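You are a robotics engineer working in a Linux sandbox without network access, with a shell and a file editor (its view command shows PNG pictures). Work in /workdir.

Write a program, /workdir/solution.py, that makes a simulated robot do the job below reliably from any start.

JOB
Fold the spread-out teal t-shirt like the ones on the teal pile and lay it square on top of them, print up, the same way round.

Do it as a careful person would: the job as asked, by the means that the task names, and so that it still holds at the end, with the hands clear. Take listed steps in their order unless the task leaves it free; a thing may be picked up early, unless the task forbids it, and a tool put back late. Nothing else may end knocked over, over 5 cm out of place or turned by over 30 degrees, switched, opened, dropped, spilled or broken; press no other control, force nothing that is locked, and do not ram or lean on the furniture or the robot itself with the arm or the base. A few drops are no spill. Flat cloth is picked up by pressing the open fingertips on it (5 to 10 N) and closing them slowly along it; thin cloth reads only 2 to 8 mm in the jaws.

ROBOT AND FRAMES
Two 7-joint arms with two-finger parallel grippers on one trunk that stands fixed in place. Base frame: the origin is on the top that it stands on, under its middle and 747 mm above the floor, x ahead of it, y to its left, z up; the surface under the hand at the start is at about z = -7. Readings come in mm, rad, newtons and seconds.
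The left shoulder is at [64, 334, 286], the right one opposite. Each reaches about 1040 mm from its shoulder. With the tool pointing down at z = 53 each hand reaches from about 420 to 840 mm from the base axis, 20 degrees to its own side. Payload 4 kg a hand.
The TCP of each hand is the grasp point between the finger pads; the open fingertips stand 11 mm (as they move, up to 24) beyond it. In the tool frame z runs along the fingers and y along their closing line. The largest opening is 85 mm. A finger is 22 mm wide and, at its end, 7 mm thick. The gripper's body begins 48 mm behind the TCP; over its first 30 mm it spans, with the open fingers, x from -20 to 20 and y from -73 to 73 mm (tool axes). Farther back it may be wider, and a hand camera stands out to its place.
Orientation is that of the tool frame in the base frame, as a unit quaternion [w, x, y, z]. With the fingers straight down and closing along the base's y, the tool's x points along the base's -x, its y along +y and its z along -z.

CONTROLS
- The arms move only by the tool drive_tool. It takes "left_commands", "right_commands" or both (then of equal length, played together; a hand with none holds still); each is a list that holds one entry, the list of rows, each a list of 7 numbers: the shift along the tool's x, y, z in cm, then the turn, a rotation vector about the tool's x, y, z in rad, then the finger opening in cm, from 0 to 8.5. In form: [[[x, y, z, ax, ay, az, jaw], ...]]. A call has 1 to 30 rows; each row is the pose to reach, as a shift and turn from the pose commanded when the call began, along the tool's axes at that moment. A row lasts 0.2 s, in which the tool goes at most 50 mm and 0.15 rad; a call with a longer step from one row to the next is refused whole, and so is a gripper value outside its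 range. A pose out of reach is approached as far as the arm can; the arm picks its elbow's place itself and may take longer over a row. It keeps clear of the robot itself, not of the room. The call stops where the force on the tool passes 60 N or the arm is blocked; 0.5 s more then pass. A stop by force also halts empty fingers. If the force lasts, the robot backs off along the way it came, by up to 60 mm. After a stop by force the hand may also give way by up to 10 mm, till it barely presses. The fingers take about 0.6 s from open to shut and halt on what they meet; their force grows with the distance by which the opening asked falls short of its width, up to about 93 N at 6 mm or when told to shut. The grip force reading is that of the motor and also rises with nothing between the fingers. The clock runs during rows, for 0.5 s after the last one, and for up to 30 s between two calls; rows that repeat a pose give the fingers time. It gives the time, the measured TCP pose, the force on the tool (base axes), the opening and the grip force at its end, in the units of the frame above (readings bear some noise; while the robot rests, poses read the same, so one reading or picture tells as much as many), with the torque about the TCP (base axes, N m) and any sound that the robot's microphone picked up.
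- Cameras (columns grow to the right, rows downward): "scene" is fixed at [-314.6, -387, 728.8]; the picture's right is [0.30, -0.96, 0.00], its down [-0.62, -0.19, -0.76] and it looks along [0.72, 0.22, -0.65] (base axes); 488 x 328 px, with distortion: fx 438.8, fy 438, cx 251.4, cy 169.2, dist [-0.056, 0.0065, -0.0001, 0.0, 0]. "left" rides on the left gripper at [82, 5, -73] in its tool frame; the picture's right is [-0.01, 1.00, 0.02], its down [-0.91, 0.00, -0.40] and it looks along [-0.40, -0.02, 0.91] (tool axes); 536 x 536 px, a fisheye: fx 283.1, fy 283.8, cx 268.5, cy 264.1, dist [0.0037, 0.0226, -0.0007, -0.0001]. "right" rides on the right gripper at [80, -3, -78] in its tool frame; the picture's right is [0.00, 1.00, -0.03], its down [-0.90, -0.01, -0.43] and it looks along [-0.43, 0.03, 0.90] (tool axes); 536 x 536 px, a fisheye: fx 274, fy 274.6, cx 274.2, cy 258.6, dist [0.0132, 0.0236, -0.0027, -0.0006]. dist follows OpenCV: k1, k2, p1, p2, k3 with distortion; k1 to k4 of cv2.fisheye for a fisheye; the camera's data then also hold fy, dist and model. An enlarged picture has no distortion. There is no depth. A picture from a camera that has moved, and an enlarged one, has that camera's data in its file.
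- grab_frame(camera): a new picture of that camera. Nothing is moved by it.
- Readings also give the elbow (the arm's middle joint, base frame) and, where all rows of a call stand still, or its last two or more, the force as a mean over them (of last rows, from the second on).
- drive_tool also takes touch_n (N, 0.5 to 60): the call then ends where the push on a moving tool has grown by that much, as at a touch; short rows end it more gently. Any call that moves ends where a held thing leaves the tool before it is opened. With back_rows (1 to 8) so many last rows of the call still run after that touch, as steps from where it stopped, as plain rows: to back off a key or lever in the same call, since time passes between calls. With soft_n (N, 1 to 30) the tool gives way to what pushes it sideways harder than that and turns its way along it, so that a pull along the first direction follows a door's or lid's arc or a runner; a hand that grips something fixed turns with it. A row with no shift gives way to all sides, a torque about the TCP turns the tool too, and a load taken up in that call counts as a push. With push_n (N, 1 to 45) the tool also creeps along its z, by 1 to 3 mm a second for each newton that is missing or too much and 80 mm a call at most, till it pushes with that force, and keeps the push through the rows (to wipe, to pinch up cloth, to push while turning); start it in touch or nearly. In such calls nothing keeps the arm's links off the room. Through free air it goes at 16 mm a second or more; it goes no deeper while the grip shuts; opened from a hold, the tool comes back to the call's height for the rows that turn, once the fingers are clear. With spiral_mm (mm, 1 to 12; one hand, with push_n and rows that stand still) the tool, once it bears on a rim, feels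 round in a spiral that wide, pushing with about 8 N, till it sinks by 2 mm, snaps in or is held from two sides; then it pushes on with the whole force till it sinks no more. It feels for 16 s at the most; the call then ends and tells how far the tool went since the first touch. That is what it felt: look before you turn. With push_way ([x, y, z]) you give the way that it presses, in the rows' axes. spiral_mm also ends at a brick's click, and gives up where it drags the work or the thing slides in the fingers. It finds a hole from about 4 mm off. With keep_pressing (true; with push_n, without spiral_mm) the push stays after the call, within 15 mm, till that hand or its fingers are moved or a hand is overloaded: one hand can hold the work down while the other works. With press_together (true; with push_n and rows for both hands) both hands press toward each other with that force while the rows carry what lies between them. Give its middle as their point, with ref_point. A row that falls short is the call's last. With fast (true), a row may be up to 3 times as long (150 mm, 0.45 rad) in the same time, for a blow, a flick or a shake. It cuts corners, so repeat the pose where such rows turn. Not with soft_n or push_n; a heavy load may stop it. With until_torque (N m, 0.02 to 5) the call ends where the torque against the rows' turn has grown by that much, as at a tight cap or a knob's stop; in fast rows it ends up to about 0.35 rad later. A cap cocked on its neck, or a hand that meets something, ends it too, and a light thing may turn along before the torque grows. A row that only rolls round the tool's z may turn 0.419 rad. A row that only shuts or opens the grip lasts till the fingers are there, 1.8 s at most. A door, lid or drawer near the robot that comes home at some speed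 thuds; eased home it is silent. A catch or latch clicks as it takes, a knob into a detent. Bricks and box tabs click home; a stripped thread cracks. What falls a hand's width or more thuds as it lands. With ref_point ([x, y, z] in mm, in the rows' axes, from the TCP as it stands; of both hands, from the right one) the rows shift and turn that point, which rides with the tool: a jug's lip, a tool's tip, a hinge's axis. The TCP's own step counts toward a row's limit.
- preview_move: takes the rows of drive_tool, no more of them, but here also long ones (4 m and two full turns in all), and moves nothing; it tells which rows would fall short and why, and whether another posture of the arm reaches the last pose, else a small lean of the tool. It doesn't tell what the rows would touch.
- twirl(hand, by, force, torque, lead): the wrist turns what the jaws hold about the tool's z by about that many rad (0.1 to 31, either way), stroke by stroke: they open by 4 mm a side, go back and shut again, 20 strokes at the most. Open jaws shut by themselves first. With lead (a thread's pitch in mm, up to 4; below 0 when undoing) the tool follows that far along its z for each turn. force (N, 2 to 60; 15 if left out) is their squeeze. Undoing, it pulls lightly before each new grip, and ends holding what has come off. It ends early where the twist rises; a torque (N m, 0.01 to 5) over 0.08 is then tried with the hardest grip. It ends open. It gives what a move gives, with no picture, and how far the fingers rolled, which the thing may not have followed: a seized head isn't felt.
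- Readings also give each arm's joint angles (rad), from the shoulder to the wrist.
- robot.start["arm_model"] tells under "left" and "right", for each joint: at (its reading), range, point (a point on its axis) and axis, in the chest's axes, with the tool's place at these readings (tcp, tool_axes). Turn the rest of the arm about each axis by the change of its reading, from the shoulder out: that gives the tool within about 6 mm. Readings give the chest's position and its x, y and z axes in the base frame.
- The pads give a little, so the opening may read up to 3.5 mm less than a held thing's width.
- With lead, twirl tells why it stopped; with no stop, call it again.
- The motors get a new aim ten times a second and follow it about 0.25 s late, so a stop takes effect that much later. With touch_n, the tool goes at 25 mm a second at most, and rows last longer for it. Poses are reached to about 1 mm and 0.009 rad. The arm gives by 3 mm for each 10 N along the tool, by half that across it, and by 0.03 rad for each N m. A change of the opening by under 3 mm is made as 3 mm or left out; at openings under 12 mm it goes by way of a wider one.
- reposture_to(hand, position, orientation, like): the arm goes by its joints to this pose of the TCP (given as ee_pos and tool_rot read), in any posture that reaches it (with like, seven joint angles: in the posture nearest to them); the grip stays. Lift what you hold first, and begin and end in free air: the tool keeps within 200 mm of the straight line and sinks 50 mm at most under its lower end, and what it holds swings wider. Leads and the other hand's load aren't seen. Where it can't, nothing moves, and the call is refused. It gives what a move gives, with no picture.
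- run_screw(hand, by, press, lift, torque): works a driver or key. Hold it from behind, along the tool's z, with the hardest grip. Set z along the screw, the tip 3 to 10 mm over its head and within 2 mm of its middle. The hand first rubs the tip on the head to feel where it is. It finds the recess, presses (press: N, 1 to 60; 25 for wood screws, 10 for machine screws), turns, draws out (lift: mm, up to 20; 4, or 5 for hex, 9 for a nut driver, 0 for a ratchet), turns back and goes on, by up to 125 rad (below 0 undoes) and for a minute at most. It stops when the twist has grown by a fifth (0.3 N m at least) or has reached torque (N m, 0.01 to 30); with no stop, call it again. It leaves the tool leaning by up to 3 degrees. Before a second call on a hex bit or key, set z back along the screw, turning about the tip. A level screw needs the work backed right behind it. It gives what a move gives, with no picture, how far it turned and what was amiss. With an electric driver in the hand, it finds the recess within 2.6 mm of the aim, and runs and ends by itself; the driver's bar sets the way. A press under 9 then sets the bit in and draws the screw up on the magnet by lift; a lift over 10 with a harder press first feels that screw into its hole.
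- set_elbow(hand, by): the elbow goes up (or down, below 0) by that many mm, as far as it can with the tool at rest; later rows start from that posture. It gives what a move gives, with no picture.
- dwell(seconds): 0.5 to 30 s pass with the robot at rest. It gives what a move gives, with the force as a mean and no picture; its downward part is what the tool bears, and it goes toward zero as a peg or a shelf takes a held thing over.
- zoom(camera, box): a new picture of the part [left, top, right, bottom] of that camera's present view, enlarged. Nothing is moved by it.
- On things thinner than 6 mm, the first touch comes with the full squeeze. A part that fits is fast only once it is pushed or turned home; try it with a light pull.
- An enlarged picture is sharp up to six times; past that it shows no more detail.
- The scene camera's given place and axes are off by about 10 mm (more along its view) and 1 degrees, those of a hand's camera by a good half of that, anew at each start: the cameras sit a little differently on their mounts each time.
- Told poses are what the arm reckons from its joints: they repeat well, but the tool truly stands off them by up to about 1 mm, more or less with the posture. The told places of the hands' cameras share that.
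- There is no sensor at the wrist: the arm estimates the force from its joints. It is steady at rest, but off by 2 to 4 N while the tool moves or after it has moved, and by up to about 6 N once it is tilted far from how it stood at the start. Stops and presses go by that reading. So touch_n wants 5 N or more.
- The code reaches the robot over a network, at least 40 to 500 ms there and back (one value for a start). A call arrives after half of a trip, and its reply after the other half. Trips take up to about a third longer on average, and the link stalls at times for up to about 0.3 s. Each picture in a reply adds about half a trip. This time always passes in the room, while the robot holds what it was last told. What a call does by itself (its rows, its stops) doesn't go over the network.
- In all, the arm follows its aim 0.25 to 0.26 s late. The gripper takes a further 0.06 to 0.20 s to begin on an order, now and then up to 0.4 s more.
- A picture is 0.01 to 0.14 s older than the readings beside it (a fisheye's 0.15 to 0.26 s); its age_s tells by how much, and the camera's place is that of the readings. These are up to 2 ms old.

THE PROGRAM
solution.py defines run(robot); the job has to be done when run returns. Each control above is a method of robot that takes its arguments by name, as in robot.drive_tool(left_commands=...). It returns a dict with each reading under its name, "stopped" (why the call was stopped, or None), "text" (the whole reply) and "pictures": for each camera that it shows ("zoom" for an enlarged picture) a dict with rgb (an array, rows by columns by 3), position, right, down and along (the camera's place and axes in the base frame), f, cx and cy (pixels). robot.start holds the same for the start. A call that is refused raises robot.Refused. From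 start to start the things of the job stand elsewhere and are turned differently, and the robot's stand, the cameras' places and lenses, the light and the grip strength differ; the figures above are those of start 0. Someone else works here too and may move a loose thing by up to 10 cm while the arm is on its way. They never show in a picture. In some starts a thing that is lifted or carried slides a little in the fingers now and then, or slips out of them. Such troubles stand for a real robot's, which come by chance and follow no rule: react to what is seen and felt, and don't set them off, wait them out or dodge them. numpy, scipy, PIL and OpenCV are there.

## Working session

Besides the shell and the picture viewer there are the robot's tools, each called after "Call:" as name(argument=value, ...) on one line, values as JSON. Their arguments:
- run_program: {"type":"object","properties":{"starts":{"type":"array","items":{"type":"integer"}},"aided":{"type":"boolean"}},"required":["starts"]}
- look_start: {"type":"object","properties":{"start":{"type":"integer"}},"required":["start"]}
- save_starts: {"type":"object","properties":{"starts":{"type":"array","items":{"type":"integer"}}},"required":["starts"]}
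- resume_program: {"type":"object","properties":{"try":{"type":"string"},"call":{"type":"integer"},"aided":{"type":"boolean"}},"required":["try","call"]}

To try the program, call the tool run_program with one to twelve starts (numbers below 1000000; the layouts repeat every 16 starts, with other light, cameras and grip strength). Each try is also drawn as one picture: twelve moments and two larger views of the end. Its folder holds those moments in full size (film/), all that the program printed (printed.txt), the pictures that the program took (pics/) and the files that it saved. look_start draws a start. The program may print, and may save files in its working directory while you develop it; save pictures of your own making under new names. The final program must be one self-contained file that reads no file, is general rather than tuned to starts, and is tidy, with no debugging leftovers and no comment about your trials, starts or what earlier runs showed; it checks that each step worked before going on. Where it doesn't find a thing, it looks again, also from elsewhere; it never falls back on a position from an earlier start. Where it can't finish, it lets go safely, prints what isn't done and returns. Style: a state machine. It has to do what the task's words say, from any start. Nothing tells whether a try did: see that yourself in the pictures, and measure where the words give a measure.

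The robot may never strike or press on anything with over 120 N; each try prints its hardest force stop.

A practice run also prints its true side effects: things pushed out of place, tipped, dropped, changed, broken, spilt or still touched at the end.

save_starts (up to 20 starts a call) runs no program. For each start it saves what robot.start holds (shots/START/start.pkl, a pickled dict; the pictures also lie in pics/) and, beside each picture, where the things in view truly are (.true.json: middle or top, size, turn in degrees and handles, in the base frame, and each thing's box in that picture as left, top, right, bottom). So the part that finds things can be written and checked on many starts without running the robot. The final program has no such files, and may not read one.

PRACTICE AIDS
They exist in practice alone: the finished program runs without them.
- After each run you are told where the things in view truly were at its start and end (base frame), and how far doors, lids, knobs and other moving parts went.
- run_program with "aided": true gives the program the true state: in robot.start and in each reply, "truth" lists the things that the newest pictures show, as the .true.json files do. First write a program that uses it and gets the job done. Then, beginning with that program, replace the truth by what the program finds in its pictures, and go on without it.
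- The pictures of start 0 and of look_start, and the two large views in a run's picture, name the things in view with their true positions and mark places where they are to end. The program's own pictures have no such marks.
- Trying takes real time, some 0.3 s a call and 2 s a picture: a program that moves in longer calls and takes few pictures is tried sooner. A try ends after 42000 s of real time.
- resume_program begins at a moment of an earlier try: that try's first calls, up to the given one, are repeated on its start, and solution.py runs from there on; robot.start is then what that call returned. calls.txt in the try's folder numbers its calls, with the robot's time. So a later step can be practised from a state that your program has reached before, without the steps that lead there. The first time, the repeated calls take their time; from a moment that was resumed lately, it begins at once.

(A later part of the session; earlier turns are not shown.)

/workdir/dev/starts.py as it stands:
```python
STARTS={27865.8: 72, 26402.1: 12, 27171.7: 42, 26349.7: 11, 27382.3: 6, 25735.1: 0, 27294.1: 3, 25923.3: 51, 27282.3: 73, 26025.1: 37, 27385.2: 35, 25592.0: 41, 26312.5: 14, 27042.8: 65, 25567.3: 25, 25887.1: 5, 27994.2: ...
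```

```bash
cd /workdir && sed -n 520,860p solution.py
```

```text
        bases = np.vstack([self.bases + 45 * unit(angle) for angle in np.arange(8) * np.pi / 4])
        self.low_fence = ConvexHull(points).equations
        self.high_fence = ConvexHull(np.vstack([points, bases, bases - [200, 0]])).equations

    def unwound(self, pairs):
        """A path with whole turns taken off its headings, so that it begins within the wrists' range."""
        pairs = np.array(pairs, float)
        for k, arm in enumerate(self.arms):
            roll = pairs[0, k, 3] - arm.azimuth(pairs[0, k])[0]
            pairs[:, k, 3] += wrap(roll) - roll
        return pairs

    def strain(self, pairs, gap):
        """For pairs of poses (n, 2, 6): the amounts by which they break each limit."""
        parts, chains = [], []
        for arm, poses in zip(self.arms, pairs.transpose(1, 0, 2)):
            balls, own = arm.balls_and_strain(poses, gap)
            outer, radii = balls[:, :17], arm.RADII[:17]
            undersides = outer[..., 2] - radii
            astray = np.minimum(beyond(self.low_fence, outer, radii) - LOW_MARGIN, TALL_THINGS - undersides)
            parts += [own, gap - clearance(outer, radii, self.MAST[None, :, :3], self.MAST[:, 3]),
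                      beyond(self.high_fence, outer, radii).max(1) - HIGH_MARGIN, astray.max(1),
                      poses[:, 2] + 15 - undersides[:, 1:].min(1)]
            chains.append(balls)
        parts.append(gap - clearance(chains[0], ArmModel.RADII, chains[1], ArmModel.RADII))
        return excess(np.column_stack(parts))

    def relax(self, pairs, gap, steady=0.0, tilts=(0.0, 0.0)):
        """Adjust the leans along a path; returns the path and its cost.

        A path of several poses pinches at its second one. There both fingertips
        of a hand stay level, and steady weighs any change of that lean later on.
        The search begins with the hands taking on the given tilts along the way.
        """
        pairs = self.unwound(pairs)
        count = len(pairs)
        wanted = pairs[:, :, 4:].ravel()
        each = np.eye(count)
        rules = [np.eye(4 * count) * 10, np.kron(np.diff(each, axis=0), np.eye(4)) * 12]
        if count > 1:
            rules += [np.kron(each[1], np.diag([0, 600, 0, 600])),
                      np.kron(each[2:-1] - each[1], np.diag([steady, 0, steady, 0]))]
        rules = np.vstack(rules)
        probes = np.zeros((5, 1, 2, 6))
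        probes[1:, 0, :, 4:] = 0.01 * np.eye(4).reshape(4, 2, 2)
        change = np.kron(np.clip(np.linspace(-0.4, 2.4, count), 0, 1), [0, tilts[0], 0, tilts[1]])
        best = pairs.copy(), np.inf
        for damping in np.geomspace(300, 30000, 16):
            pairs[:, :, 4:] = (wanted + change).reshape(count, 2, 2)
            strain = self.strain((pairs + probes).reshape(-1, 2, 6), gap).reshape(5, count, -1)
            cost = np.sqrt(((strain[0] ** 2).sum() + ((rules @ change) ** 2).sum()) / count) + strain[0].max()
            if cost < best[1]:
                best = pairs.copy(), cost
            if cost < 0.1:
                break
            slopes = (strain[1:] - strain[0]).transpose(1, 0, 2) / 0.01
            hessian = rules.T @ rules
            gradient = hessian @ change + np.einsum("nij,nj->ni", slopes, strain[0]).ravel()
            for i, slope in enumerate(slopes):
                hessian[4 * i:4 * i + 4, 4 * i:4 * i + 4] += slope @ slope.T
            change -= np.clip(np.linalg.solve(hessian + damping * np.eye(4 * count), gradient), -0.15, 0.15)
        return best

    def plans(self, sketches, steady):
        """Leaned paths that the arms may be able to follow, the easiest first."""
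        def plan(sketch, tilts, level):
            return *self.relax(sketch, WORK_GAPS[level], steady, tilts), sketch, tilts, level

        queue = []
        for tilts, sketch in product(product((0.0, 0.5, -0.5), repeat=2), sketches):
            entry = plan(sketch, tilts, 0)
            if all(abs(entry[0] - other[0]).max() > 0.2 or entry[1] < other[1] - 3 for other in queue):
                queue.append(entry)
        for _ in range(MAX_PLANS):
            queue = sorted((entry for entry in queue if entry[1] < 45), key=lambda entry: entry[1])
            if not queue:
                return
            path, _, sketch, tilts, level = queue.pop(0)
            yield path
            if level + 1 < len(WORK_GAPS):
                queue.append(plan(sketch, tilts, level + 1))

    def to_polar(self, pairs):
        """Poses with the distance and the direction from each hand's own base in place of x and y."""
        out = pairs[..., :2] - self.bases
        return np.concatenate([norm(out)[..., None], bearing(out)[..., None], pairs[..., 2:]], axis=-1)

    def from_polar(self, pairs):
        out = pairs[..., :1] * np.stack([np.cos(pairs[..., 1]), np.sin(pairs[..., 1])], axis=-1)
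        return np.concatenate([self.bases + out, pairs[..., 2:]], axis=-1)

    def route(self, start, goal):
        """Waypoints through free air, by two corners at which each hand may draw back toward its base."""
        ends = self.to_polar(np.array([start, goal]))
        homes = ends * [0, 0, 0, 1, 0, 0] + [[220, -0.3, 330, -0.3, 0, 0], [220, 0.3, 330, 0.3, 0, 0]]
        homes[..., 3] -= ends[..., 1]
        shares = np.array(list(product((0.15, 0.55, 1.0), repeat=4))).reshape(-1, 2, 2, 1)
        corners = np.concatenate([[np.linspace(*ends, 4)[1:3]], ends + shares * (homes - ends)])
        blend = excess(1 - abs(np.linspace(0, 3, 19)[:, None] - np.arange(4)))
        floor = np.minimum(ends[..., 2].min(0), 130)
        dice = np.random.default_rng(0)
        for scale in np.geomspace(1.5, 0.3, 10):
            paths = self.from_polar(np.einsum("sk,kij->sij", blend[:, ::3], ends)
                                    + np.einsum("sk,nkij->nsij", blend[:, 1:3], corners))
            strain = self.strain(paths.reshape(-1, 2, 6), ROUTE_GAP).reshape(len(paths), len(blend), -1)
            strain = excess(strain - strain[:, [0, -1]].max(1, keepdims=True) * blend[:, ::3].sum(1)[:, None])
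            effort = ((np.diff(paths, axis=1) * [1, 1, 1, 200, 600, 600]) ** 2).sum(axis=(1, 2, 3))
            costs = (strain ** 2).sum(axis=(1, 2)) + (excess(floor - paths[..., 2]) ** 2).sum(axis=(1, 2))
            best = (costs + 0.002 * effort).argmin()
            if costs[best] < 20:
                break
            nudges = dice.normal(size=(60, 2, 2, 6)) * (dice.random((60, 2, 2, 6)) < 0.25)
            nudges[0] = 0
            corners = corners[best] + scale * nudges * [40, 0.12, 40, 0.3, 0.1, 0.1]
        if strain[best].max() > ROUTE_GAP:
            raise Trouble("there is no clear way for the arms")
        return paths[best, 1:]


def side_fold_path(frame, side, pinches, flap, drag, table, turns):
    """Pinch a side's fold line, lift it inward till the flap hangs, and lay it back down."""
    outward = side * frame.axes[1]
    # Each station: shift outward, height and lean outward.
    profile = [(0, HOVER, 0), (0, 0, 0), (-0.3 * flap, 0.55 * flap, 0), (-0.95 * flap, flap, 0),
               (-0.45 * flap, 0.5 * flap, 0.1), (-14, 24, 0.2), (drag, 13, 0.2), (drag + 10, HOVER, 0.1)]
    return np.array([[hand_pose(place + shift * outward, table + z, frame.heading + turn, lean * outward)
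                      for place, turn in zip(frame.to_base(pinches), turns)] for shift, z, lean in profile])


OVER_PILE = 9           # the station of a stacking path at which the laying begins


def stacking_path(strip, spread, hang, table, pile, pile_top, bases, turns):
    """Pinch across the strip, lift it, and lay it on the pile from the collar's end back.

    The origins of strip and pile are the middle of the fold, before and after.
    While the strip hangs, the hands turn its edges inward, so that they don't unroll.
    """
    high = pile_top + hang + 25
    over = pile.to_base([hang + 4, 0])
    # Each station: place, height, share of the way to the pile, and share of the inward turn.
    stations = [(strip.origin, z, 0, tuck) for z, tuck in
                ((table + HOVER, 0), (table, 0), (table + hang / 2, 0.6), (high - 15, 1))]
    for share in np.linspace(0, 1, 7)[1:-1]:
        place = strip.origin + share * (over - strip.origin)
        for base in bases:
            place[0] = max(place[0], base[0] + np.sqrt(excess(200 ** 2 - (place[1] - base[1]) ** 2)))
        stations.append((place, high, share, 1))
    stations.append((over, high, 1, 1))
    for s, z, tuck in ((hang - 2, hang - 6, 1), (122, 126, 0.9), (92, 100, 0.8), (58, 72, 0.5),
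                       (25, 45, 0.2), (2, 32, 0), (0, 20, 0), (15, HOVER - 10, 0)):
        stations.append((pile.to_base([s, 0]), pile_top + z, 1, tuck))
    path = []
    for place, z, share, tuck in stations:
        heading = strip.heading + share * wrap(pile.heading - strip.heading) - np.pi / 2
        path.append([hand_pose(place + (spread - 4 * tuck) * outward, z, heading + turn, (0.1 + 0.15 * tuck) * outward)
                     for outward, turn in zip((-unit(heading), unit(heading)), turns)])


def patting_path(pile, height, parked, turn):
    """Pat a pile's middle and its fold twice over with the right hand, while the left one stays parked."""
    profile = [(spot, z) for spot in 2 * PAT_SPOTS for z in (40, 0, 40)]
    profile[0], profile[-1] = (PAT_SPOTS[0], HOVER), (PAT_SPOTS[-1], HOVER)
    return np.array([[parked, hand_pose(pile.to_base(spot), height + z, pile.heading - np.pi / 2 + turn)]
                     for spot, z in profile])


# ---------------------------------------------------------------- moving

class Arms:
    """Drives both hands together and keeps track of what they were told."""

    def __init__(self, robot):
        self.robot, self.reply = robot, robot.start
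        self.planner = Planner(robot.start)
        self.jaws = np.minimum(self.read("gripper_width"), OPEN)
        self.poses = self.measured()

    def read(self, name):
        return np.array([self.reply[f"{hand}_{name}"] for hand in HANDS], float)

    def measured(self):
        """The measured poses, their headings counted the way the wrists are wound."""
        poses = np.array([pose_of(*told) for told in zip(self.read("ee_pos"), self.read("tool_rot"))])
        for arm, pose, joints in zip(self.planner.arms, poses, self.read("joint angles")):
            wound = arm.azimuth(pose)[0] + arm.sense * (joints[6] + joints[4] * np.cos(joints[5]))
            pose[3] = wound + wrap(pose[3] - wound)
        return poses

    def rows(self, steps, jaws):
        """The arguments of drive_tool for a list of pose pairs."""
        commands = {}
        for k, hand in enumerate(HANDS):
            (origin,), (basis,) = tool_frames(self.poses[k])
            tcp, axes = tool_frames(steps[:, k])
            turns = Rotation.from_matrix(basis.T @ axes).as_rotvec()
            opening = np.full(len(steps), jaws[k] / 10)
            commands[f"{hand}_commands"] = [np.c_[(tcp - origin) @ basis / 10, turns, opening].tolist()]
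        return commands

    def spaced(self, waypoints, shift, turn):
        """Even steps from the present poses through the waypoints."""
        steps = [self.poses]
        for goal in np.array(waypoints, float):
            last = steps[-1]
            goal[:, 3] = last[:, 3] + wrap(goal[:, 3] - last[:, 3])
            travel = norm(tool_frames(goal)[0] - tool_frames(last)[0]).max() / shift
            swing = (abs(goal - last)[:, 3] + norm((goal - last)[:, 4:])).max() / turn
            steps += list(np.linspace(last, goal, int(max(travel, swing)) + 2)[1:])
        return np.array(steps[1:])

    def follow(self, waypoints, speed=230.0, jaws=None):
        """Go through the waypoints; raises Trouble where the arms stop short."""
        jaws = self.jaws if jaws is None else np.broadcast_to(np.array(jaws, float), 2)
        steps = self.spaced(waypoints, speed * ROW_TIME, 0.145)
        for first in range(0, len(steps), MAX_ROWS):
            part = steps[first:first + MAX_ROWS]
            self.reply = self.robot.drive_tool(**self.rows(part, jaws))
            self.poses, self.jaws = part[-1], jaws
            measured = self.measured()
            short = "out of reach" in self.reply["text"]
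            if self.reply["stopped"] or short or norm((measured - self.poses)[:, :3]).max() > 8:
                self.poses = measured
                if self.reply["stopped"] or norm((measured - part[-1])[:, :3]).max() > 12:
                    raise Trouble(self.reply["stopped"] or "a pose was out of reach")

    def persist(self, waypoints, speed, tries=3):
        """Follow the waypoints; where an arm falls short, bring the elbows back up and go on from there."""
        try:
            self.follow(waypoints, speed)
        except Trouble:
            if self.reply["stopped"] or tries == 1:
                raise
            self.raise_elbows(5)
            nearest = norm((waypoints - self.poses)[..., :3]).sum(1).argmin()
            self.persist(waypoints[nearest:], speed, tries - 1)

    def can_follow(self, waypoints):
        steps = self.spaced(waypoints, 1000.0, 1.0)
        return "short by" not in self.robot.preview_move(**self.rows(steps, self.jaws))["text"]

    def settle(self):
        self.reply = self.robot.dwell(seconds=0.5)

    def travel(self, goal, jaws=None):
        """Go to a pair of poses through free air, with the elbows up at the end."""
        goal = self.planner.unwound([goal])[0]
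        for _ in range(2):
            route = self.planner.route(self.poses, goal)
            try:
                self.follow(route, jaws=jaws)
                break
            except Trouble:
                self.raise_elbows(5)
        else:
            for k in np.flatnonzero(norm((goal - self.poses) * [1, 1, 1, 100, 300, 300]) > 15):
                self.reposture(k, drawn_back(goal, 30)[k])
            self.follow([goal], jaws=jaws)
        self.raise_elbows(90)

    def reposture(self, k, pose):
        """Have the robot find its own way to one hand's pose, in the elbow-up posture."""
        (tcp,), (axes,) = tool_frames(pose)
        turn = np.roll(Rotation.from_matrix(axes).as_quat(), 1)
        self.reply = self.robot.reposture_to(hand=HANDS[k], position=tcp.tolist(), orientation=turn.tolist(),
                                             like=self.planner.arms[k].joints(pose).tolist())
        self.poses = self.measured()

    def untwist(self):
        """Turn back each upper arm that has wound round against its shoulder while it stood upright."""
        for k in np.flatnonzero(abs(self.read("joint angles")[:, 2]) > 1.3):
            with suppress(self.robot.Refused):
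                self.reposture(k, self.poses[k])

    def raise_elbows(self, allowed_swing):
        """Bring back up each elbow that has swung to a side."""
        for k, (hand, arm) in enumerate(zip(HANDS, self.planner.arms)):
            if norm(arm.skeleton(self.poses[k])[3][0] - self.read("elbow")[k]) > allowed_swing:
                with suppress(self.robot.Refused):
                    self.reply = self.robot.set_elbow(hand=hand, by=150.0)

    def press(self, force):
        """Let the fingertips creep down until they bear on the cloth; returns whether they do."""
        along = tool_frames(self.poses)[1][:, :, 2]
        idle = -(self.read("wrist_force") * along).sum(1)
        push = float(force + np.clip(idle.mean() - 1, -2, 3))
        for _ in range(4):
            self.reply = self.robot.drive_tool(**self.rows(np.array([self.poses] * 7), self.jaws), push_n=push)
            borne = -(self.read("wrist_force") * along).sum(1) - idle
            self.poses = self.poses.copy()
            self.poses[:, :3] = self.measured()[:, :3] + 0.3 * excess(borne)[:, None] * along
            if (borne + idle).min() > push - 2.2:
                return True
        return False

    def shut(self):
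        self.follow([self.poses, self.poses], jaws=0.0)

    def holding(self):
        return (self.jaws == 0) & (self.read("gripper_width") > EMPTY_JAWS)

    def let_go(self, clear):
        """Open a little, draw the fingers out of the cloth and go on to the clear poses."""
        self.follow([self.poses, self.poses, drawn_back(self.poses, 22), clear], speed=160,
                    jaws=np.maximum(self.jaws, RELEASE_JAWS))


# ---------------------------------------------------------------- the job

class State(Enum):
    SEARCH = auto()
    CALIBRATE = auto()
    MEASURE_PILE = auto()
    INSPECT = auto()
    FOLD_SIDE = auto()
    LIFT = auto()
    LAY = auto()
    SMOOTH = auto()
    VERIFY = auto()
    RECOVER = auto()
    GIVE_UP = auto()
    DONE = auto()


class Job:
    def __init__(self, robot):
        self.robot, self.arms = robot, Arms(robot)
        self.planner = self.arms.planner
        self.troubles = (Trouble, robot.Refused, ValueError)
        self.camera_error = np.zeros(6)
        self.cloth_z = 0.0              # height of flat cloth, as seen
        self.table = None               # height of the fingertips on the table, as felt
        self.scale = None               # of the shirt, against SHIRT
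        self.view = None                # the latest view from above
        self.shirt_at = self.pile_at = self.shirt = self.pile = None
        self.shirt_confirmed = False    # whether a second look found the shirt unmoved
        self.places = np.zeros((0, 2))
        self.folds = {1: 0, -1: 0}
        self.open_sides, self.first_side = [1, -1], 0
        self.pleats = []                # the jaws' openings on a pinch of one layer
```

```bash
cd /workdir && sed -n 860,1180p solution.py
```

```text
        self.pleats = []                # the jaws' openings on a pinch of one layer
        self.path = None
        self.regripped = self.on_pile = self.patted = False
        self.setbacks = []

    def run(self):
        steps = {State.SEARCH: self.search, State.CALIBRATE: self.calibrate,
                 State.MEASURE_PILE: self.measure_pile, State.INSPECT: self.inspect,
                 State.FOLD_SIDE: self.fold_side, State.LIFT: self.lift, State.LAY: self.lay,
                 State.SMOOTH: self.smooth, State.VERIFY: self.verify,
                 State.RECOVER: self.recover, State.GIVE_UP: self.give_up}
        state = State.SEARCH
        while state is not State.DONE:
            try:
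                state = steps[state]()
            except self.troubles as trouble:
                print(f"{state.name}: {trouble}")
                self.setbacks.append(str(trouble))
                stuck = self.setbacks.count(str(trouble)) >= MAX_REPEATS or len(self.setbacks) >= MAX_SETBACKS
                state = State.GIVE_UP if stuck else State.RECOVER

    def next_look(self):
        """The state that finds out the first thing that is not known."""
        if self.shirt_at is None or self.pile_at is None:
            return State.SEARCH
        if self.scale is None:
            return State.CALIBRATE
        return State.MEASURE_PILE if self.pile is None else State.INSPECT

    # Looking

    def picture(self, camera):
        return self.robot.grab_frame(camera=camera)["pictures"][camera]

    def snap(self, middle, plane):
        return TopView(self.picture("right"), self.camera_error, middle, plane)

    def look(self, spot, height, rolls=np.linspace(-2.1, 2.1, 7), offset=(0, 0)):
        """Hold the right hand's camera over a spot, with the left hand drawn back, and take a picture."""
        left_base, right_base = self.planner.bases
        # From close by, it is the camera rather than the fingers that should be above the spot.
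        back = 10 + 0.4 * (LOOK_HEIGHT - height)
        pairs = []
        for roll, swing, left_roll in product(rolls, np.linspace(-1.2, 1.2, 7), (-1.8, 0.0, 1.8)):
            heading = bearing(spot + offset - right_base) + roll
            pairs.append([hand_pose(left_base + 215 * unit(swing), LOOK_HEIGHT, swing + left_roll),
                          hand_pose(spot + offset - back * unit(heading), self.cloth_z + height, heading)])
        pairs = np.array(pairs)
        effort = norm((pairs - self.arms.poses)[..., :4] * [1, 1, 0, 150]).sum(1)
        best = (self.planner.strain(pairs, ROUTE_GAP).sum(1) + 0.01 * effort).argmin()
        self.arms.travel(self.planner.relax([pairs[best]], WORK_GAPS[1])[0][0])
        self.arms.settle()
        self.view = self.snap(spot, self.cloth_z + (4 if any(self.folds.values()) else 0))
        return self.view

    def survey_pile(self):
        """Find the pile's height from two views of its print, and its outline from straight above."""
        aside = 130 * unit(bearing(self.shirt_at - self.pile_at))
        views = [self.look(self.pile_at, PILE_LOOK_HEIGHT, offset=offset) for offset in (aside, (0, 0))]
        flames = [view.flame_near(self.pile_at) for view in views]
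        if not all(flames):
            raise Trouble("no print shows on the pile")
        flame = crossing(views, [found.origin for found in flames])
        patches = TopView(views[1].picture, self.camera_error, flame, flame[2] - 10, 250.0).patches()
        patches = [patch for patch in patches if patch.whole and norm(patch.middle - flame[:2]) < 90]
        if not patches or not 8 < flame[2] - self.cloth_z < 150:
            raise Trouble("the two views of the pile don't agree")
        return measure_pile(patches[0], Frame(flame[:2], flames[1].heading), flame[2])

    def fence_in(self, places):
        """Add places to those that the arms may work at."""
        self.places = np.vstack([self.places, places])
        self.planner.work_around(self.places)

    # Handling

    def approach(self, sketches, opening, steady):
        """Go above the start of the easiest path that the arms can follow, and return that path."""
        for path in self.planner.plans(sketches, steady):
            self.arms.travel(path[0], jaws=opening)
            self.arms.raise_elbows(60)
            if self.arms.can_follow(path[1:]):
                return path
        raise Trouble("the arms can't reach this fold")

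    def take_hold(self, path):
        """Pinch the cloth at the start of the path."""
        self.arms.follow([drawn_back(path[1], 22 if self.table is None else 13)], speed=170)
        if not self.arms.press(PRESS_N + min(len(self.setbacks), 2)):
            raise Trouble("the fingers did not find the table")
        if self.table is None:
            path[:, :, 2] += self.note_table()
        view = self.snap(self.arms.poses[1, :2], self.cloth_z + 3)
        if view.differs_from(self.shirt.patch) and not self.shirt_confirmed:
            raise Trouble("the shirt has moved")
        self.arms.shut()
        if not self.arms.holding().all():
            raise Trouble("the cloth was not caught")

    def note_table(self):
        """Tie the heights that were seen to the table that is felt; returns their change."""
        self.table = (self.arms.measured()[:, 2] - 10 * np.sin(norm(self.arms.poses[:, 4:]))).mean() - 2
        change = self.table + 2 - self.cloth_z
        self.cloth_z += change
        self.pile.top += change
        self.camera_error[:3] += change * self.view.axes[:, 2]
        return change

    def carry(self, waypoints, speed):
        self.arms.persist(waypoints, speed)
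        if not self.arms.holding().all():
            raise Trouble("the cloth slipped out of the fingers")

    def put_down(self):
        """Lower whatever is held onto what is below it, let go and lift the hands clear."""
        poses, floor = self.arms.poses.copy(), self.cloth_z
        if self.arms.holding().any():
            self.on_pile = self.pile is not None and norm(poses[:, :2].mean(0) - self.pile_at) < 130
            floor = self.pile.top if self.on_pile else floor
            poses[:, 2] = np.minimum(poses[:, 2], floor + 40)
            with suppress(*self.troubles):
                self.arms.follow([poses], speed=80)
        if poses[:, 2].min() < floor + HOVER or not self.arms.jaws.all():
            self.arms.let_go(drawn_back(self.arms.poses, HOVER))

    # States

    def search(self):
        """Find the shirt and the pile by their prints, looking wherever a camera shows teal."""
        pictures = {camera: self.picture(camera) for camera in ("scene", *HANDS)}
        hints = {camera: TopView(picture, np.zeros(6), (300, 0), 0.0, 800.0, 4.0).patches()
                 for camera, picture in pictures.items()}
        near = sorted(hints["left"] + hints["right"], key=lambda patch: -patch.area)
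        near = [patch for patch in near if patch.area > 4000 and patch.middle[0] < FARTHEST]
        self.planner.work_around(np.vstack([self.places, self.planner.bases, 0.8 * self.arms.poses[:, :2]]
                                           + [patch.outline for patch in near]))
        spots = [patch.middle for patch in near + hints["scene"] if patch.middle[0] < FARTHEST]
        spots += [np.array([FARTHEST / 2, y]) for y in (-150, -450, 150, 450)]
        visited = []
        while self.shirt_at is None or self.pile_at is None:
            if not spots:
                raise Trouble("the shirt was not found" if self.shirt_at is None else "the pile was not found")
            spot = spots.pop(0)
            known = [place for place in (self.shirt_at, self.pile_at) if place is not None]
            if any(norm(spot - p) < 25 for p in visited) or any(norm(spot - p) < 230 for p in known):
                continue
            visited.append(spot)
            with suppress(*self.troubles):
                for patch in self.look(spot, LOOK_HEIGHT).garments():
                    if patch.is_long and norm(patch.middle - spot) < 150:
                        self.shirt_at = patch.middle
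                    elif patch.whole and not patch.is_long:
                        self.pile_at = patch.middle
                    else:
                        spots.insert(0, patch.middle)
        return self.next_look()

    def calibrate(self):
        """Learn how the right hand's camera sits, from views of the flat shirt from opposite sides."""
        middle, self.shirt_at = self.shirt_at, None
        outward = bearing(middle - self.planner.bases[1])
        roll = np.copysign(1.3, self.arms.poses[1, 3] - outward)
        sightings = []
        for turn, shift, lower in ((roll, 30, 0), (roll, -130, 0), (-roll, -50, 30)):
            view = self.look(middle, LOOK_HEIGHT - lower, [turn], shift * unit(outward))
            sightings.append((view, view.shirt()))
        error, height, scale, misfit = calibrate(sightings, self.cloth_z)
        if misfit > 4 + len(self.setbacks):
            raise Trouble("the views of the shirt don't agree")
        self.camera_error, self.cloth_z, self.scale, self.shirt_at = error, height, scale, middle
        self.places = sightings[-1][1].outline
        return self.next_look()

    def measure_pile(self):
        try:
            self.pile = self.survey_pile()
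        finally:
            self.pile_at = None if self.pile is None else self.pile.frame.origin
        self.fence_in(self.pile.surroundings)
        return self.next_look()

    def inspect(self):
        """Look at the shirt and decide what it needs next."""
        spot, self.shirt_at = self.shirt_at, None
        for higher in (0, 30, 60):
            patch = self.look(spot, LOOK_HEIGHT + higher).shirt()
            if patch.whole and norm(patch.middle - spot) < 110:
                break
            spot = patch.middle
        self.arms.untwist()
        self.shirt_confirmed = self.shirt is not None and norm(patch.middle - self.shirt.patch.middle) < 5
        self.shirt, self.shirt_at = Shirt(patch, self.scale), patch.middle
        self.fence_in(self.shirt.frame.to_base(SHIRT * self.scale * [1, 0.8]))
        self.open_sides = self.shirt.sides_beyond(self.pile.size[1])
        if self.shirt.collar - self.shirt.hem < 0.8 * SHIRT_LENGTH * self.scale[0]:
            raise Trouble("the shirt lies crumpled")
        if any(self.folds[side] >= MAX_FOLDS for side in self.open_sides):
            raise Trouble("a side won't stay folded")
        return State.FOLD_SIDE if self.open_sides else State.LIFT

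    def fold_side(self):
        """Fold one side, sleeve and all, under the body."""
        shirt, frame = self.shirt, self.shirt.frame
        along = np.array([shirt.hem + 25, shirt.collar - 48])
        across = self.pile.size[1] / 2 - FIRST_FOLD_INSETS
        if len(self.open_sides) == 2:
            # The first fold can be drawn taut, and takes the shirt away from the nearer arm's base.
            base = min(self.planner.bases, key=lambda base: norm(base - self.shirt_at))
            away = unit(bearing(self.shirt_at - base)) @ frame.axes[1]
            side = self.first_side = 1 if away > 0 else -1
            drag = FIRST_FOLD_DRAG + abs(away) * np.clip(335 - norm(base - self.shirt_at), 0, 60)
            self.fence_in(frame.to_base(SHIRT * self.scale * [1, 0.5] + [0, side * drag]))
        else:
            # The second one makes up for most of what the first came out too wide or too narrow.
            side, drag = self.open_sides[0], SECOND_FOLD_DRAG
            surplus = np.interp(along, shirt.stations, shirt.reach(-side)) - across
            across = self.pile.size[1] / 2 - SECOND_FOLD_INSETS - 0.7 * np.clip(surplus, -8, 8)
        across = np.minimum(across, np.interp(along, shirt.stations, shirt.reach(side)) - SIDE_JAWS / 2)
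        flap = SHIRT[:, 1].max() * self.scale[1] - across[1] - 3
        pinches = np.c_[along, side * across]
        path = self.approach([side_fold_path(frame, side, pinches[::order], flap, drag, self.cloth_z - 2, turns)
                              for order, *turns in product((1, -1), (0, np.pi), (0, np.pi))], SIDE_JAWS, 15.0)
        self.take_hold(path)
        self.folds[side] += 1
        self.pleats += list(self.arms.read("gripper_width"))
        # Even after a slip the rest of the path is the tidiest way down; the next look tells how it went.
        for part, speed in ((path[2:4], 140), (path[4:-1], 120)):
            with suppress(Trouble):
                self.arms.persist(part, speed)
        self.arms.let_go(path[-1])
        return State.INSPECT

    def lift(self):
        """Lift the strip by its middle, so that it hangs in half, and bring it over the pile."""
        shirt, pile = self.shirt, self.pile
        left, right = shirt.reach(1), shirt.reach(-1)
        slope, offset = np.polyfit(shirt.stations, (left - right) / 2, 1)
        middle = (shirt.hem + shirt.collar) / 2 + 7
        strip = Frame(shirt.frame.to_base([middle, offset + slope * middle]), shirt.frame.heading + slope)
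        spread = max(np.interp(middle, shirt.stations, left + right) / 2 - STACK_INSET, 48)
        length = shirt.collar - middle - STACK_JAWS / 2
        # The side that was folded first has its sleeve outermost, and spreads a little more.
        target = Frame(pile.frame.to_base([pile.size[0] / 2 + 4 - length, -3 * self.first_side]), pile.frame.heading)
        self.path = self.approach([stacking_path(strip, spread, length + 4, self.table, target, pile.top + 5,
                                                 self.planner.bases, turns)
                                   for turns in product((0, np.pi), repeat=2)], STACK_JAWS, 40.0)
        self.take_hold(self.path)
        layers = self.arms.read("gripper_width").min() / np.percentile(self.pleats, 30)
        if layers < TWO_LAYERS and not self.regripped:
            self.regripped = True
            self.arms.follow([self.arms.poses] * 2, jaws=STACK_JAWS)
            raise Trouble("only the top layer was caught")
        self.carry(self.path[2:OVER_PILE + 1], 140)
        return State.LAY

    def lay(self):
        """See that the pile is where it was, or follow it, and lay the shirt on it."""
        pile, path = self.pile, self.path[OVER_PILE:]
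        for station in (OVER_PILE, OVER_PILE - 1, OVER_PILE - 2):
            if station < OVER_PILE:
                self.carry(self.path[[station]], 140)
            view = self.snap(self.pile_at, pile.top)
            flame = view.flame_near(self.pile_at)
            if flame:
                break
        else:
            self.pile = self.pile_at = None
            raise Trouble("the pile is out of sight")
        if norm(pile.frame.to_local(flame.origin) - pile.flame.origin) > 12:
            frame = pile.frame_with(flame, view.shows_candle(flame))
            moved = carried_along(path, pile.frame, frame)
            pile.frame, self.pile_at = frame, frame.origin
            self.fence_in(pile.surroundings)
            path = next(filter(self.arms.can_follow, self.planner.plans([moved], 40.0)), None)
            if path is None:
                raise Trouble("the pile has moved out of reach")
        self.carry(path[:-1], 100)
        self.on_pile = True
        self.arms.let_go(path[-1])
        return State.SMOOTH

    def smooth(self):
        """See that the print lies on top, and pat the shirt flat."""
        if not self.look(self.pile_at, PILE_LOOK_HEIGHT).flame_near(self.pile_at):
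            raise Trouble("no print shows on the pile")
        path = self.approach([patting_path(self.pile.frame, self.pile.top + PAT_HEIGHT, self.arms.poses[0], turn)
                              for turn in (0, np.pi)], RELEASE_JAWS, 0.0)
        self.patted = True
        self.arms.persist(path[1:], 80)
        return State.VERIFY

    def verify(self):
        """Measure the pile again: it should be higher, and otherwise the same."""
        old, new = self.pile, self.survey_pile()
        overhang = abs(old.frame.to_local(new.frame.to_base(new.outline))).max(0) - old.size / 2
        faults = {"the shirt is not on the pile": new.top - old.top < 8,
                  "the shirt does not lie flat": new.top - old.top > MAX_THICKNESS,
                  "the shirt is not square on the pile": abs(wrap(new.frame.heading - old.frame.heading)) > 0.2,
                  "the shirt overhangs the pile": overhang[0] > MAX_MISMATCH,
                  "cloth sticks out at a side": overhang[1] > MAX_STICK_OUT,
                  "the collar is not in the middle": norm(new.flame.origin - old.flame.origin) > MAX_MISMATCH}
        found = [fault for fault, is_there in faults.items() if is_there]
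        print("Not done: " + "; ".join(found) if found else "The shirt lies folded on the pile.")
        return State.DONE

    def recover(self):
        self.put_down()
        if self.on_pile:
            return State.VERIFY if self.patted else State.SMOOTH
        return self.next_look()

    def give_up(self):
        with suppress(*self.troubles):
            self.put_down()
        left = "shown to lie neatly" if self.on_pile else "folded and laid" if self.open_sides else "laid"
        print(f"Not done: the shirt is not {left} on the pile ({self.setbacks[-1]}).")
        return State.DONE


def run(robot):
    Job(robot).run()
```

```bash
cd /workdir && head -c 1500 runs/037_start167510/calls.txt; echo; ls runs/037_start167510/pics; for d in runs/03[3-7]*; do echo $d $(cat $d/printed.txt | grep -c "only the top"); done | awk '$2>0'; ls dev; cat dev/mk.sh
```

```text
1 0.2 s grab_frame
2 0.6 s grab_frame
3 1.1 s grab_frame
4 9.0 s drive_tool
5 10.4 s dwell
6 10.7 s grab_frame
7 16.2 s drive_tool
8 17.5 s dwell
9 17.8 s grab_frame
10 22.7 s drive_tool
11 24.0 s dwell
12 24.4 s grab_frame
13 29.1 s drive_tool
14 30.4 s dwell
15 30.7 s grab_frame
16 35.4 s drive_tool
17 36.7 s dwell
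18 37.0 s grab_frame
19 41.7 s drive_tool
20 45.5 s set_elbow
21 46.8 s dwell
22 47.1 s grab_frame
23 51.7 s drive_tool
24 53.1 s dwell
25 53.5 s grab_frame
26 58.2 s drive_tool
27 59.5 s dwell
28 59.9 s grab_frame
29 68.3 s drive_tool
30 70.5 s drive_tool
31 71.9 s set_elbow
32 72.3 s preview_move
33 73.7 s drive_tool
34 75.9 s drive_tool
35 78.2 s drive_tool
36 80.4 s drive_tool
37 80.7 s grab_frame
38 87.0 s drive_tool
39 89.6 s drive_tool
40 92.9 s drive_tool
41 95.1 s drive_tool
42 100.8 s drive_tool
43 102.2 s dwell
44 102.5 s grab_frame
45 111.2 s drive_tool
46 114.4 s drive_tool
47 114.7 s preview_move
48 116.1 s drive_tool
49 118.3 s drive_tool
50 120.5 s drive_tool
51 120.9 s grab_frame
52 122.8 s drive_tool
53 126.0 s drive_tool
54 129.3 s drive_tool
55 132.2 s drive_tool
56 137.8 s drive_tool
57 139.2 s dwell
58 139.5 s grab_frame
59 145.8 s drive_tool
60 146.1 s preview_move
61 147.5 s drive_tool
62 149.8 s drive_tool
63 152.1 s drive_tool
64 152.4 s grab_frame
65 158.6 s drive_tool
66 161.4 s drive_tool
67 163.5 s drive_tool
68 168.0 s drive_tool
69 169.3 s dwell
70 169.6 s grab_frame
71 176.4 s drive_tool
72 176.8 s preview_move
73 178.4 s drive_to
000_left.json
000_left.png
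000_right.json
000_right.png
000_scene.json
000_scene.png
001_scene.json
001_scene.png
002_left.json
002_left.png
003_right.json
003_right.png
007_right.json
007_right.png
011_right.json
011_right.png
015_right.json
015_right.png
019_right.json
019_right.png
023_right.json
023_right.png
029_right.json
029_right.png
033_right.json
033_right.png
037_right.json
037_right.png
049_right.json
049_right.png
059_right.json
059_right.png
068_right.json
068_right.png
077_right.json
077_right.png
084_right.json
084_right.png
092_right.json
092_right.png
099_right.json
099_right.png
103_right.json
103_right.png
109_right.json
109_right.png
122_right.json
122_right.png
125_right.json
125_right.png
runs/033_start653312 1
runs/033_start683864 1
runs/037_start138831 1
runs/037_start145674 1
runs/037_start167510 1
bx.py
cam.py
e1.py
e2.py
e3.py
e4.py
e5.py
e6.py
e7.py
ed.py
fake.py
faults.py
fl.py
hooks.py
judge.py
judge_big.py
lg.sh
lib.py
mk.sh
mkstarts.py
mont.py
outline.py
p1.py
pr.py
pr2.py
pr3.py
pr4.py
probe.py
pw.py
q2.py
r1.py
replay.py
sf.py
sheet.py
sig.py
sl.py
st.py
starts.py
v1.py
v2.py
v3.py
v4.py
x.py
x2.py
cd /workdir; cat src/[a-e]_*.py dev/hooks.py dev/starts.py "$@" > solution.py; python3 -c "import solution"
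```

```bash
cd /workdir && cat dev/hooks.py dev/mont.py; head -c 600 dev/starts.py; for s in 145674 138831; do ls runs/037_start$s/pics/*right.png | tr '\n' ' ' | sed 's#runs/037_start[0-9]*/pics/##g'; echo; done; ls runs/033_start653312 runs/034* | head -30
```

```text
# ======== development hooks ========
import time, pickle, sys
P={"jaw":54}
np.set_printoptions(precision=3,suppress=True,linewidth=200)
import builtins,traceback
def print(*a):
    with open('log.txt','a') as f: builtins.print(*a,file=f)
    if sys._getframe(1).f_code.co_qualname.startswith('Job.'): builtins.print(*a)
class Spy:
    def __init__(s,r): s.r=r; s.start=r.start; s.Refused=r.Refused; s.n=0; s.t0=time.time()
    def __getattr__(s,name):
        def call(**kw):
            s.n+=1
            try: l=getattr(s.r,name)(**kw)
            except s.r.Refused as e: print('#',s.n,name,'REFUSED',e); raise
            f=sys._getframe(1); who=f.f_code.co_name+'<'+f.f_back.f_code.co_name
            if name in('drive_tool','set_elbow','reposture_to'):
                print(f"#{s.n} {who} t{l['clock']} r{time.time()-s.t0:.0f}",' | '.join(f"{np.round(l[h+'_ee_pos']).astype(int).tolist()} Fz{l[h+'_wrist_force'][2]} w{l[h+'_gripper_width']} g{l[h+'_grip_force']} q{np.round(l[h+'_joint angles'],1).tolist()}".replace(', ',',') for h in HANDS))
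                for line in l['text'].split('\n'):
                    if not line.startswith(('left_','right_','clock','chest','left joints','right joints')): print('   !!',line)
            if name=='preview_move': print('PREVIEW',l['text'][:400])
            if name=='grab_frame' and l.get('truth'):
                for t in l['truth']:
                    if t['name']=='teal t-shirt': print('   TRUTH',t['own_corners'],t['neck'],t['top_z'],t['centre'],t['lies_open'])
                    if t['name'].startswith('folded') and t['centre'][2]>16: print('   TPILE',t['centre'],t['yaw'])
            return l
        return call
_n=[0]; _st=['']
_init=TopView.__init__
def _tv(self,*a,**k):
    _init(self,*a,**k); _n[0]+=1
    if self.step<2:
        im=np.clip(self.rgb,0,255).astype('u1')
        for f in self.flames():
            p=(f.origin-self.xy[0,0])/self.step; cv2.circle(im,tuple(p.astype(int)),1,(255,0,255),-1)
        cv2.imwrite(f'tv{_n[0]:02d}_{_st[0]}.png',im.transpose(1,0,2)[::-1,::-1,::-1])
TopView.__init__=_tv
_verify=Job.verify
def _v(self):
    r=_verify(self)
    if r is State.DONE:
        pic=self.robot.grab_frame(camera='right')['pictures']['right']; P=self.pile
        S,T=np.meshgrid(np.arange(130,-130,-.5),np.arange(130,-130,-.5),indexing='ij')
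        v=TopView.__new__(TopView); v.place,v.axes=camera_frame(pic,self.camera_error); v.height=P.top+12
        c,rr,_=pixels_of(pic,v.rays(P.frame.to_base(np.dstack([S,T]))))
        im=cv2.remap(pic["rgb"],c,rr,cv2.INTER_CUBIC)
        cv2.rectangle(im,(260-163,260-178),(260+163,260+178),(255,0,255),1); cv2.imwrite('end.png',im[...,::-1])
        try:
            t=[t for t in self.robot.grab_frame(camera='right')['truth'] if t['name'].startswith('folded')]; t=max(t,key=lambda t:t['centre'][2]); TF=Frame(np.array(t['centre'][:2]),np.radians(t['yaw']+90))
            hs=[TF.heading+k*np.pi/2 for k in range(4)]; G=[]
            for h in hs:
                goal=self.arms.poses.copy(); goal[1]=hand_pose(P.frame.origin-28*unit(h),self.table+270,h,-0.445*unit(h)); G.append(self.planner.unwound([goal])[0])
            goal=G[self.planner.strain(np.array(G),20).sum(1).argmin()]
            self.arms.travel(goal); self.robot.dwell(seconds=.5)
            cx,cy=int(pic['cx']),int(pic['cy']); z=self.robot.zoom(camera='right',box=[cx-120,cy-120,cx+120,cy+120]); zp=z['pictures']['zoom']
            place,axes=camera_frame(zp,self.camera_error)
            for t in z['truth']:
                if 'teal' in t['name'] and t['centre'][2]>16:
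                    b=t['box']; b=list(b.values())[0] if isinstance(b,dict) else b
                    px=np.array([(b[0],(b[1]+b[3])/2),(b[2],(b[1]+b[3])/2),((b[0]+b[2])/2,b[1]),((b[0]+b[2])/2,b[3])])
                    w=np.c_[(px-[zp['cx'],zp['cy']])/zp['f'],np.ones(4)]@axes; q=TF.to_local(place[:2]+w[:,:2]*(t['centre'][2]-place[2])/w[:,2:])
                    print('BOX',t['name'][:4],q.min(0).round(),q.max(0).round(),'size',np.ptp(q,axis=0).round())
        except Exception as e: print('box view failed',repr(e))
        try:
            v=P.frame.axes[1]
            goal=self.arms.poses.copy(); goal[0]=hand_pose(P.frame.origin+190*v+20*P.frame.axes[0],self.table+30,bearing(-v),0.95*v); goal[1,2]+=60
            if self.planner.strain(goal[None],10).max()>3: goal=self.planner.relax([goal],10)[0][0]
            self.arms.travel(goal); self.robot.dwell(seconds=.5)
            pic=self.robot.grab_frame(camera='left')['pictures']['left']
            place,axes=camera_frame(pic,np.zeros(6))
            S,Z=np.meshgrid(np.arange(-150,150,.6),np.arange(150,-150,-.6))
            X=np.dstack([P.frame.to_base(np.dstack([S,0*S])),Z+self.table])
            c,rr,_=pixels_of(pic,(X-place)@axes.T); cv2.imwrite("side.png",cv2.remap(pic["rgb"],c,rr,cv2.INTER_CUBIC)[...,::-1])
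        except Exception as e: print('side view failed',e)
    return r
Job.verify=_v
def _dump(name):
    f=getattr(Job,name)
    def g(self):
        _st[0]=name; print('==',name,'after call',self.robot.n)
        try: r=f(self)
        except ValueError: print(traceback.format_exc()); raise
        if name=='calibrate': print('CAL',self.camera_error,self.cloth_z,self.scale)
        if name=='inspect':
            print("SHIRT", self.shirt.frame.origin, np.degrees(self.shirt.frame.heading), self.shirt.hem, self.shirt.collar)
            for side in (1, -1): print("   ", side, self.shirt.reach(side).round())
        return r
    setattr(Job,name,g)
for n_ in ('search','calibrate','measure_pile','inspect','fold_side','lift','lay','verify','recover'): _dump(n_)
_sp=Job.survey_pile
def _s(self):
    p=_sp(self); print('PILE',p.frame.origin,np.degrees(p.frame.heading),p.size,p.flame,p.top)
    if self.pile:
        o=self.pile.frame.to_local(p.frame.to_base(p.outline)); f=self.pile.frame.to_local(p.frame.to_base(p.flame.origin))
        print('END',o.min(0).round(),o.max(0).round(),'flame',f.round(),round(np.degrees(p.frame.heading+p.flame.heading-self.pile.frame.heading)),'dz',round(p.top-self.pile.top))
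    return p
Job.survey_pile=_s
_pl=Planner.plans
def _p(self,*a):
    t=time.process_time()
    for path in _pl(self,*a):
        print('PLAN',round(time.process_time()-t,1),round(self.strain(path,10).max()),path[1].round(2).tolist(), path[-2, :, 4:].round(2).tolist()); yield path
Planner.plans=_p
def run(robot):
    n=STARTS.get(round(robot.start['pictures']['left']['f']+robot.start['pictures']['right']['cx']*7+robot.start['pictures']['right']['cy']*91,1)); P.update(EXP.get(n) or EXP.get('any',[{}])[int(robot.start['pictures']['right']['cy']*9973)%len(EXP.get('any',[0]))]); print('PARAM',n,P)
    globals().update({k:np.array(v,float) if isinstance(v,list) else v for k,v in P.items() if k.isupper()})
    try: Job(Spy(robot)).run()
    except Exception as e: print(traceback.format_exc()); builtins.print('FAILED',repr(e))
import sys
from PIL import Image, ImageDraw
out,cols,w=sys.argv[1],int(sys.argv[2]),int(sys.argv[3]); fs=sys.argv[4:]
ims=[Image.open(f).convert('RGB') for f in fs]
ims=[i.resize((w,int(i.height*w/i.width)),Image.LANCZOS) for i in ims]
for i,f in zip(ims,fs): ImageDraw.Draw(i).text((3,3),f.replace('runs/','').replace('/pics',''),fill=(255,255,0))
rows=[ims[i:i+cols] for i in range(0,len(ims),cols)]
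W=Image.new('RGB',(w*cols,sum(max(i.height for i in r) for r in rows)));y=0
for r in rows:
    for k,i in enumerate(r): W.paste(i,(k*w,y))
    y+=max(i.height for i in r)
W.save(out)
STARTS={27865.8: 72, 26402.1: 12, 27171.7: 42, 26349.7: 11, 27382.3: 6, 25735.1: 0, 27294.1: 3, 25923.3: 51, 27282.3: 73, 26025.1: 37, 27385.2: 35, 25592.0: 41, 26312.5: 14, 27042.8: 65, 25567.3: 25, 25887.1: 5, 27994.2: 18, 27321.7: 10, 27012.8: 4, 27183.0: 26, 25843.5: 45, 26484.8: 47, 26323.1: 28, 26339.5: 48, 26641.0: 1, 26482.8: 33, 26715.7: 44, 27528.2: 52, 26490.1: 59, 26466.0: 64, 26893.8: 70, 27763.9: 46, 26861.1: 53, 27055.6: 57, 26237.6: 74, 27394.6: 2, 25097.3: 43, 27614.5: 32, 27221.4: 9, 26342.3: 34, 26494.5: 67, 26702.7: 16, 26502.7: 7, 26502.2: 50, 27249.4: 24, 26316.6: 23, 274000_right.png 003_right.png 008_right.png 012_right.png 017_right.png 021_right.png 025_right.png 029_right.png 036_right.png 040_right.png 051_right.png 060_right.png 068_right.png 077_right.png 088_right.png 096_right.png 107_right.png 111_right.png 113_right.png 120_right.png 132_right.png 135_right.png 
000_right.png 003_right.png 007_right.png 012_right.png 016_right.png 020_right.png 024_right.png 029_right.png 033_right.png 037_right.png 045_right.png 055_right.png 064_right.png 074_right.png 081_right.png 089_right.png 096_right.png 100_right.png 106_right.png 119_right.png 122_right.png 
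runs/033_start653312:
calls.txt
film
film.png
pics
printed.txt
solution.py

runs/034_start107082:
calls.txt
film
film.png
pics
printed.txt
solution.py

runs/034_start118867:
calls.txt
film
film.png
pics
printed.txt
solution.py

runs/034_start164626:
calls.txt
film
film.png
pics
printed.txt
```

```bash
cd /workdir && python3 dev/mont.py pics/m.png 5 400 $(for n in 068 077 084 092 099; do echo runs/037_start167510/pics/${n}_right.png; done) $(for n in 077 088 096 107 111; do echo runs/037_start145674/pics/${n}_right.png; done) $(for n in 074 081 089 096 100; do echo runs/037_start138831/pics/${n}_right.png; done)
```

```text
(no output)
```

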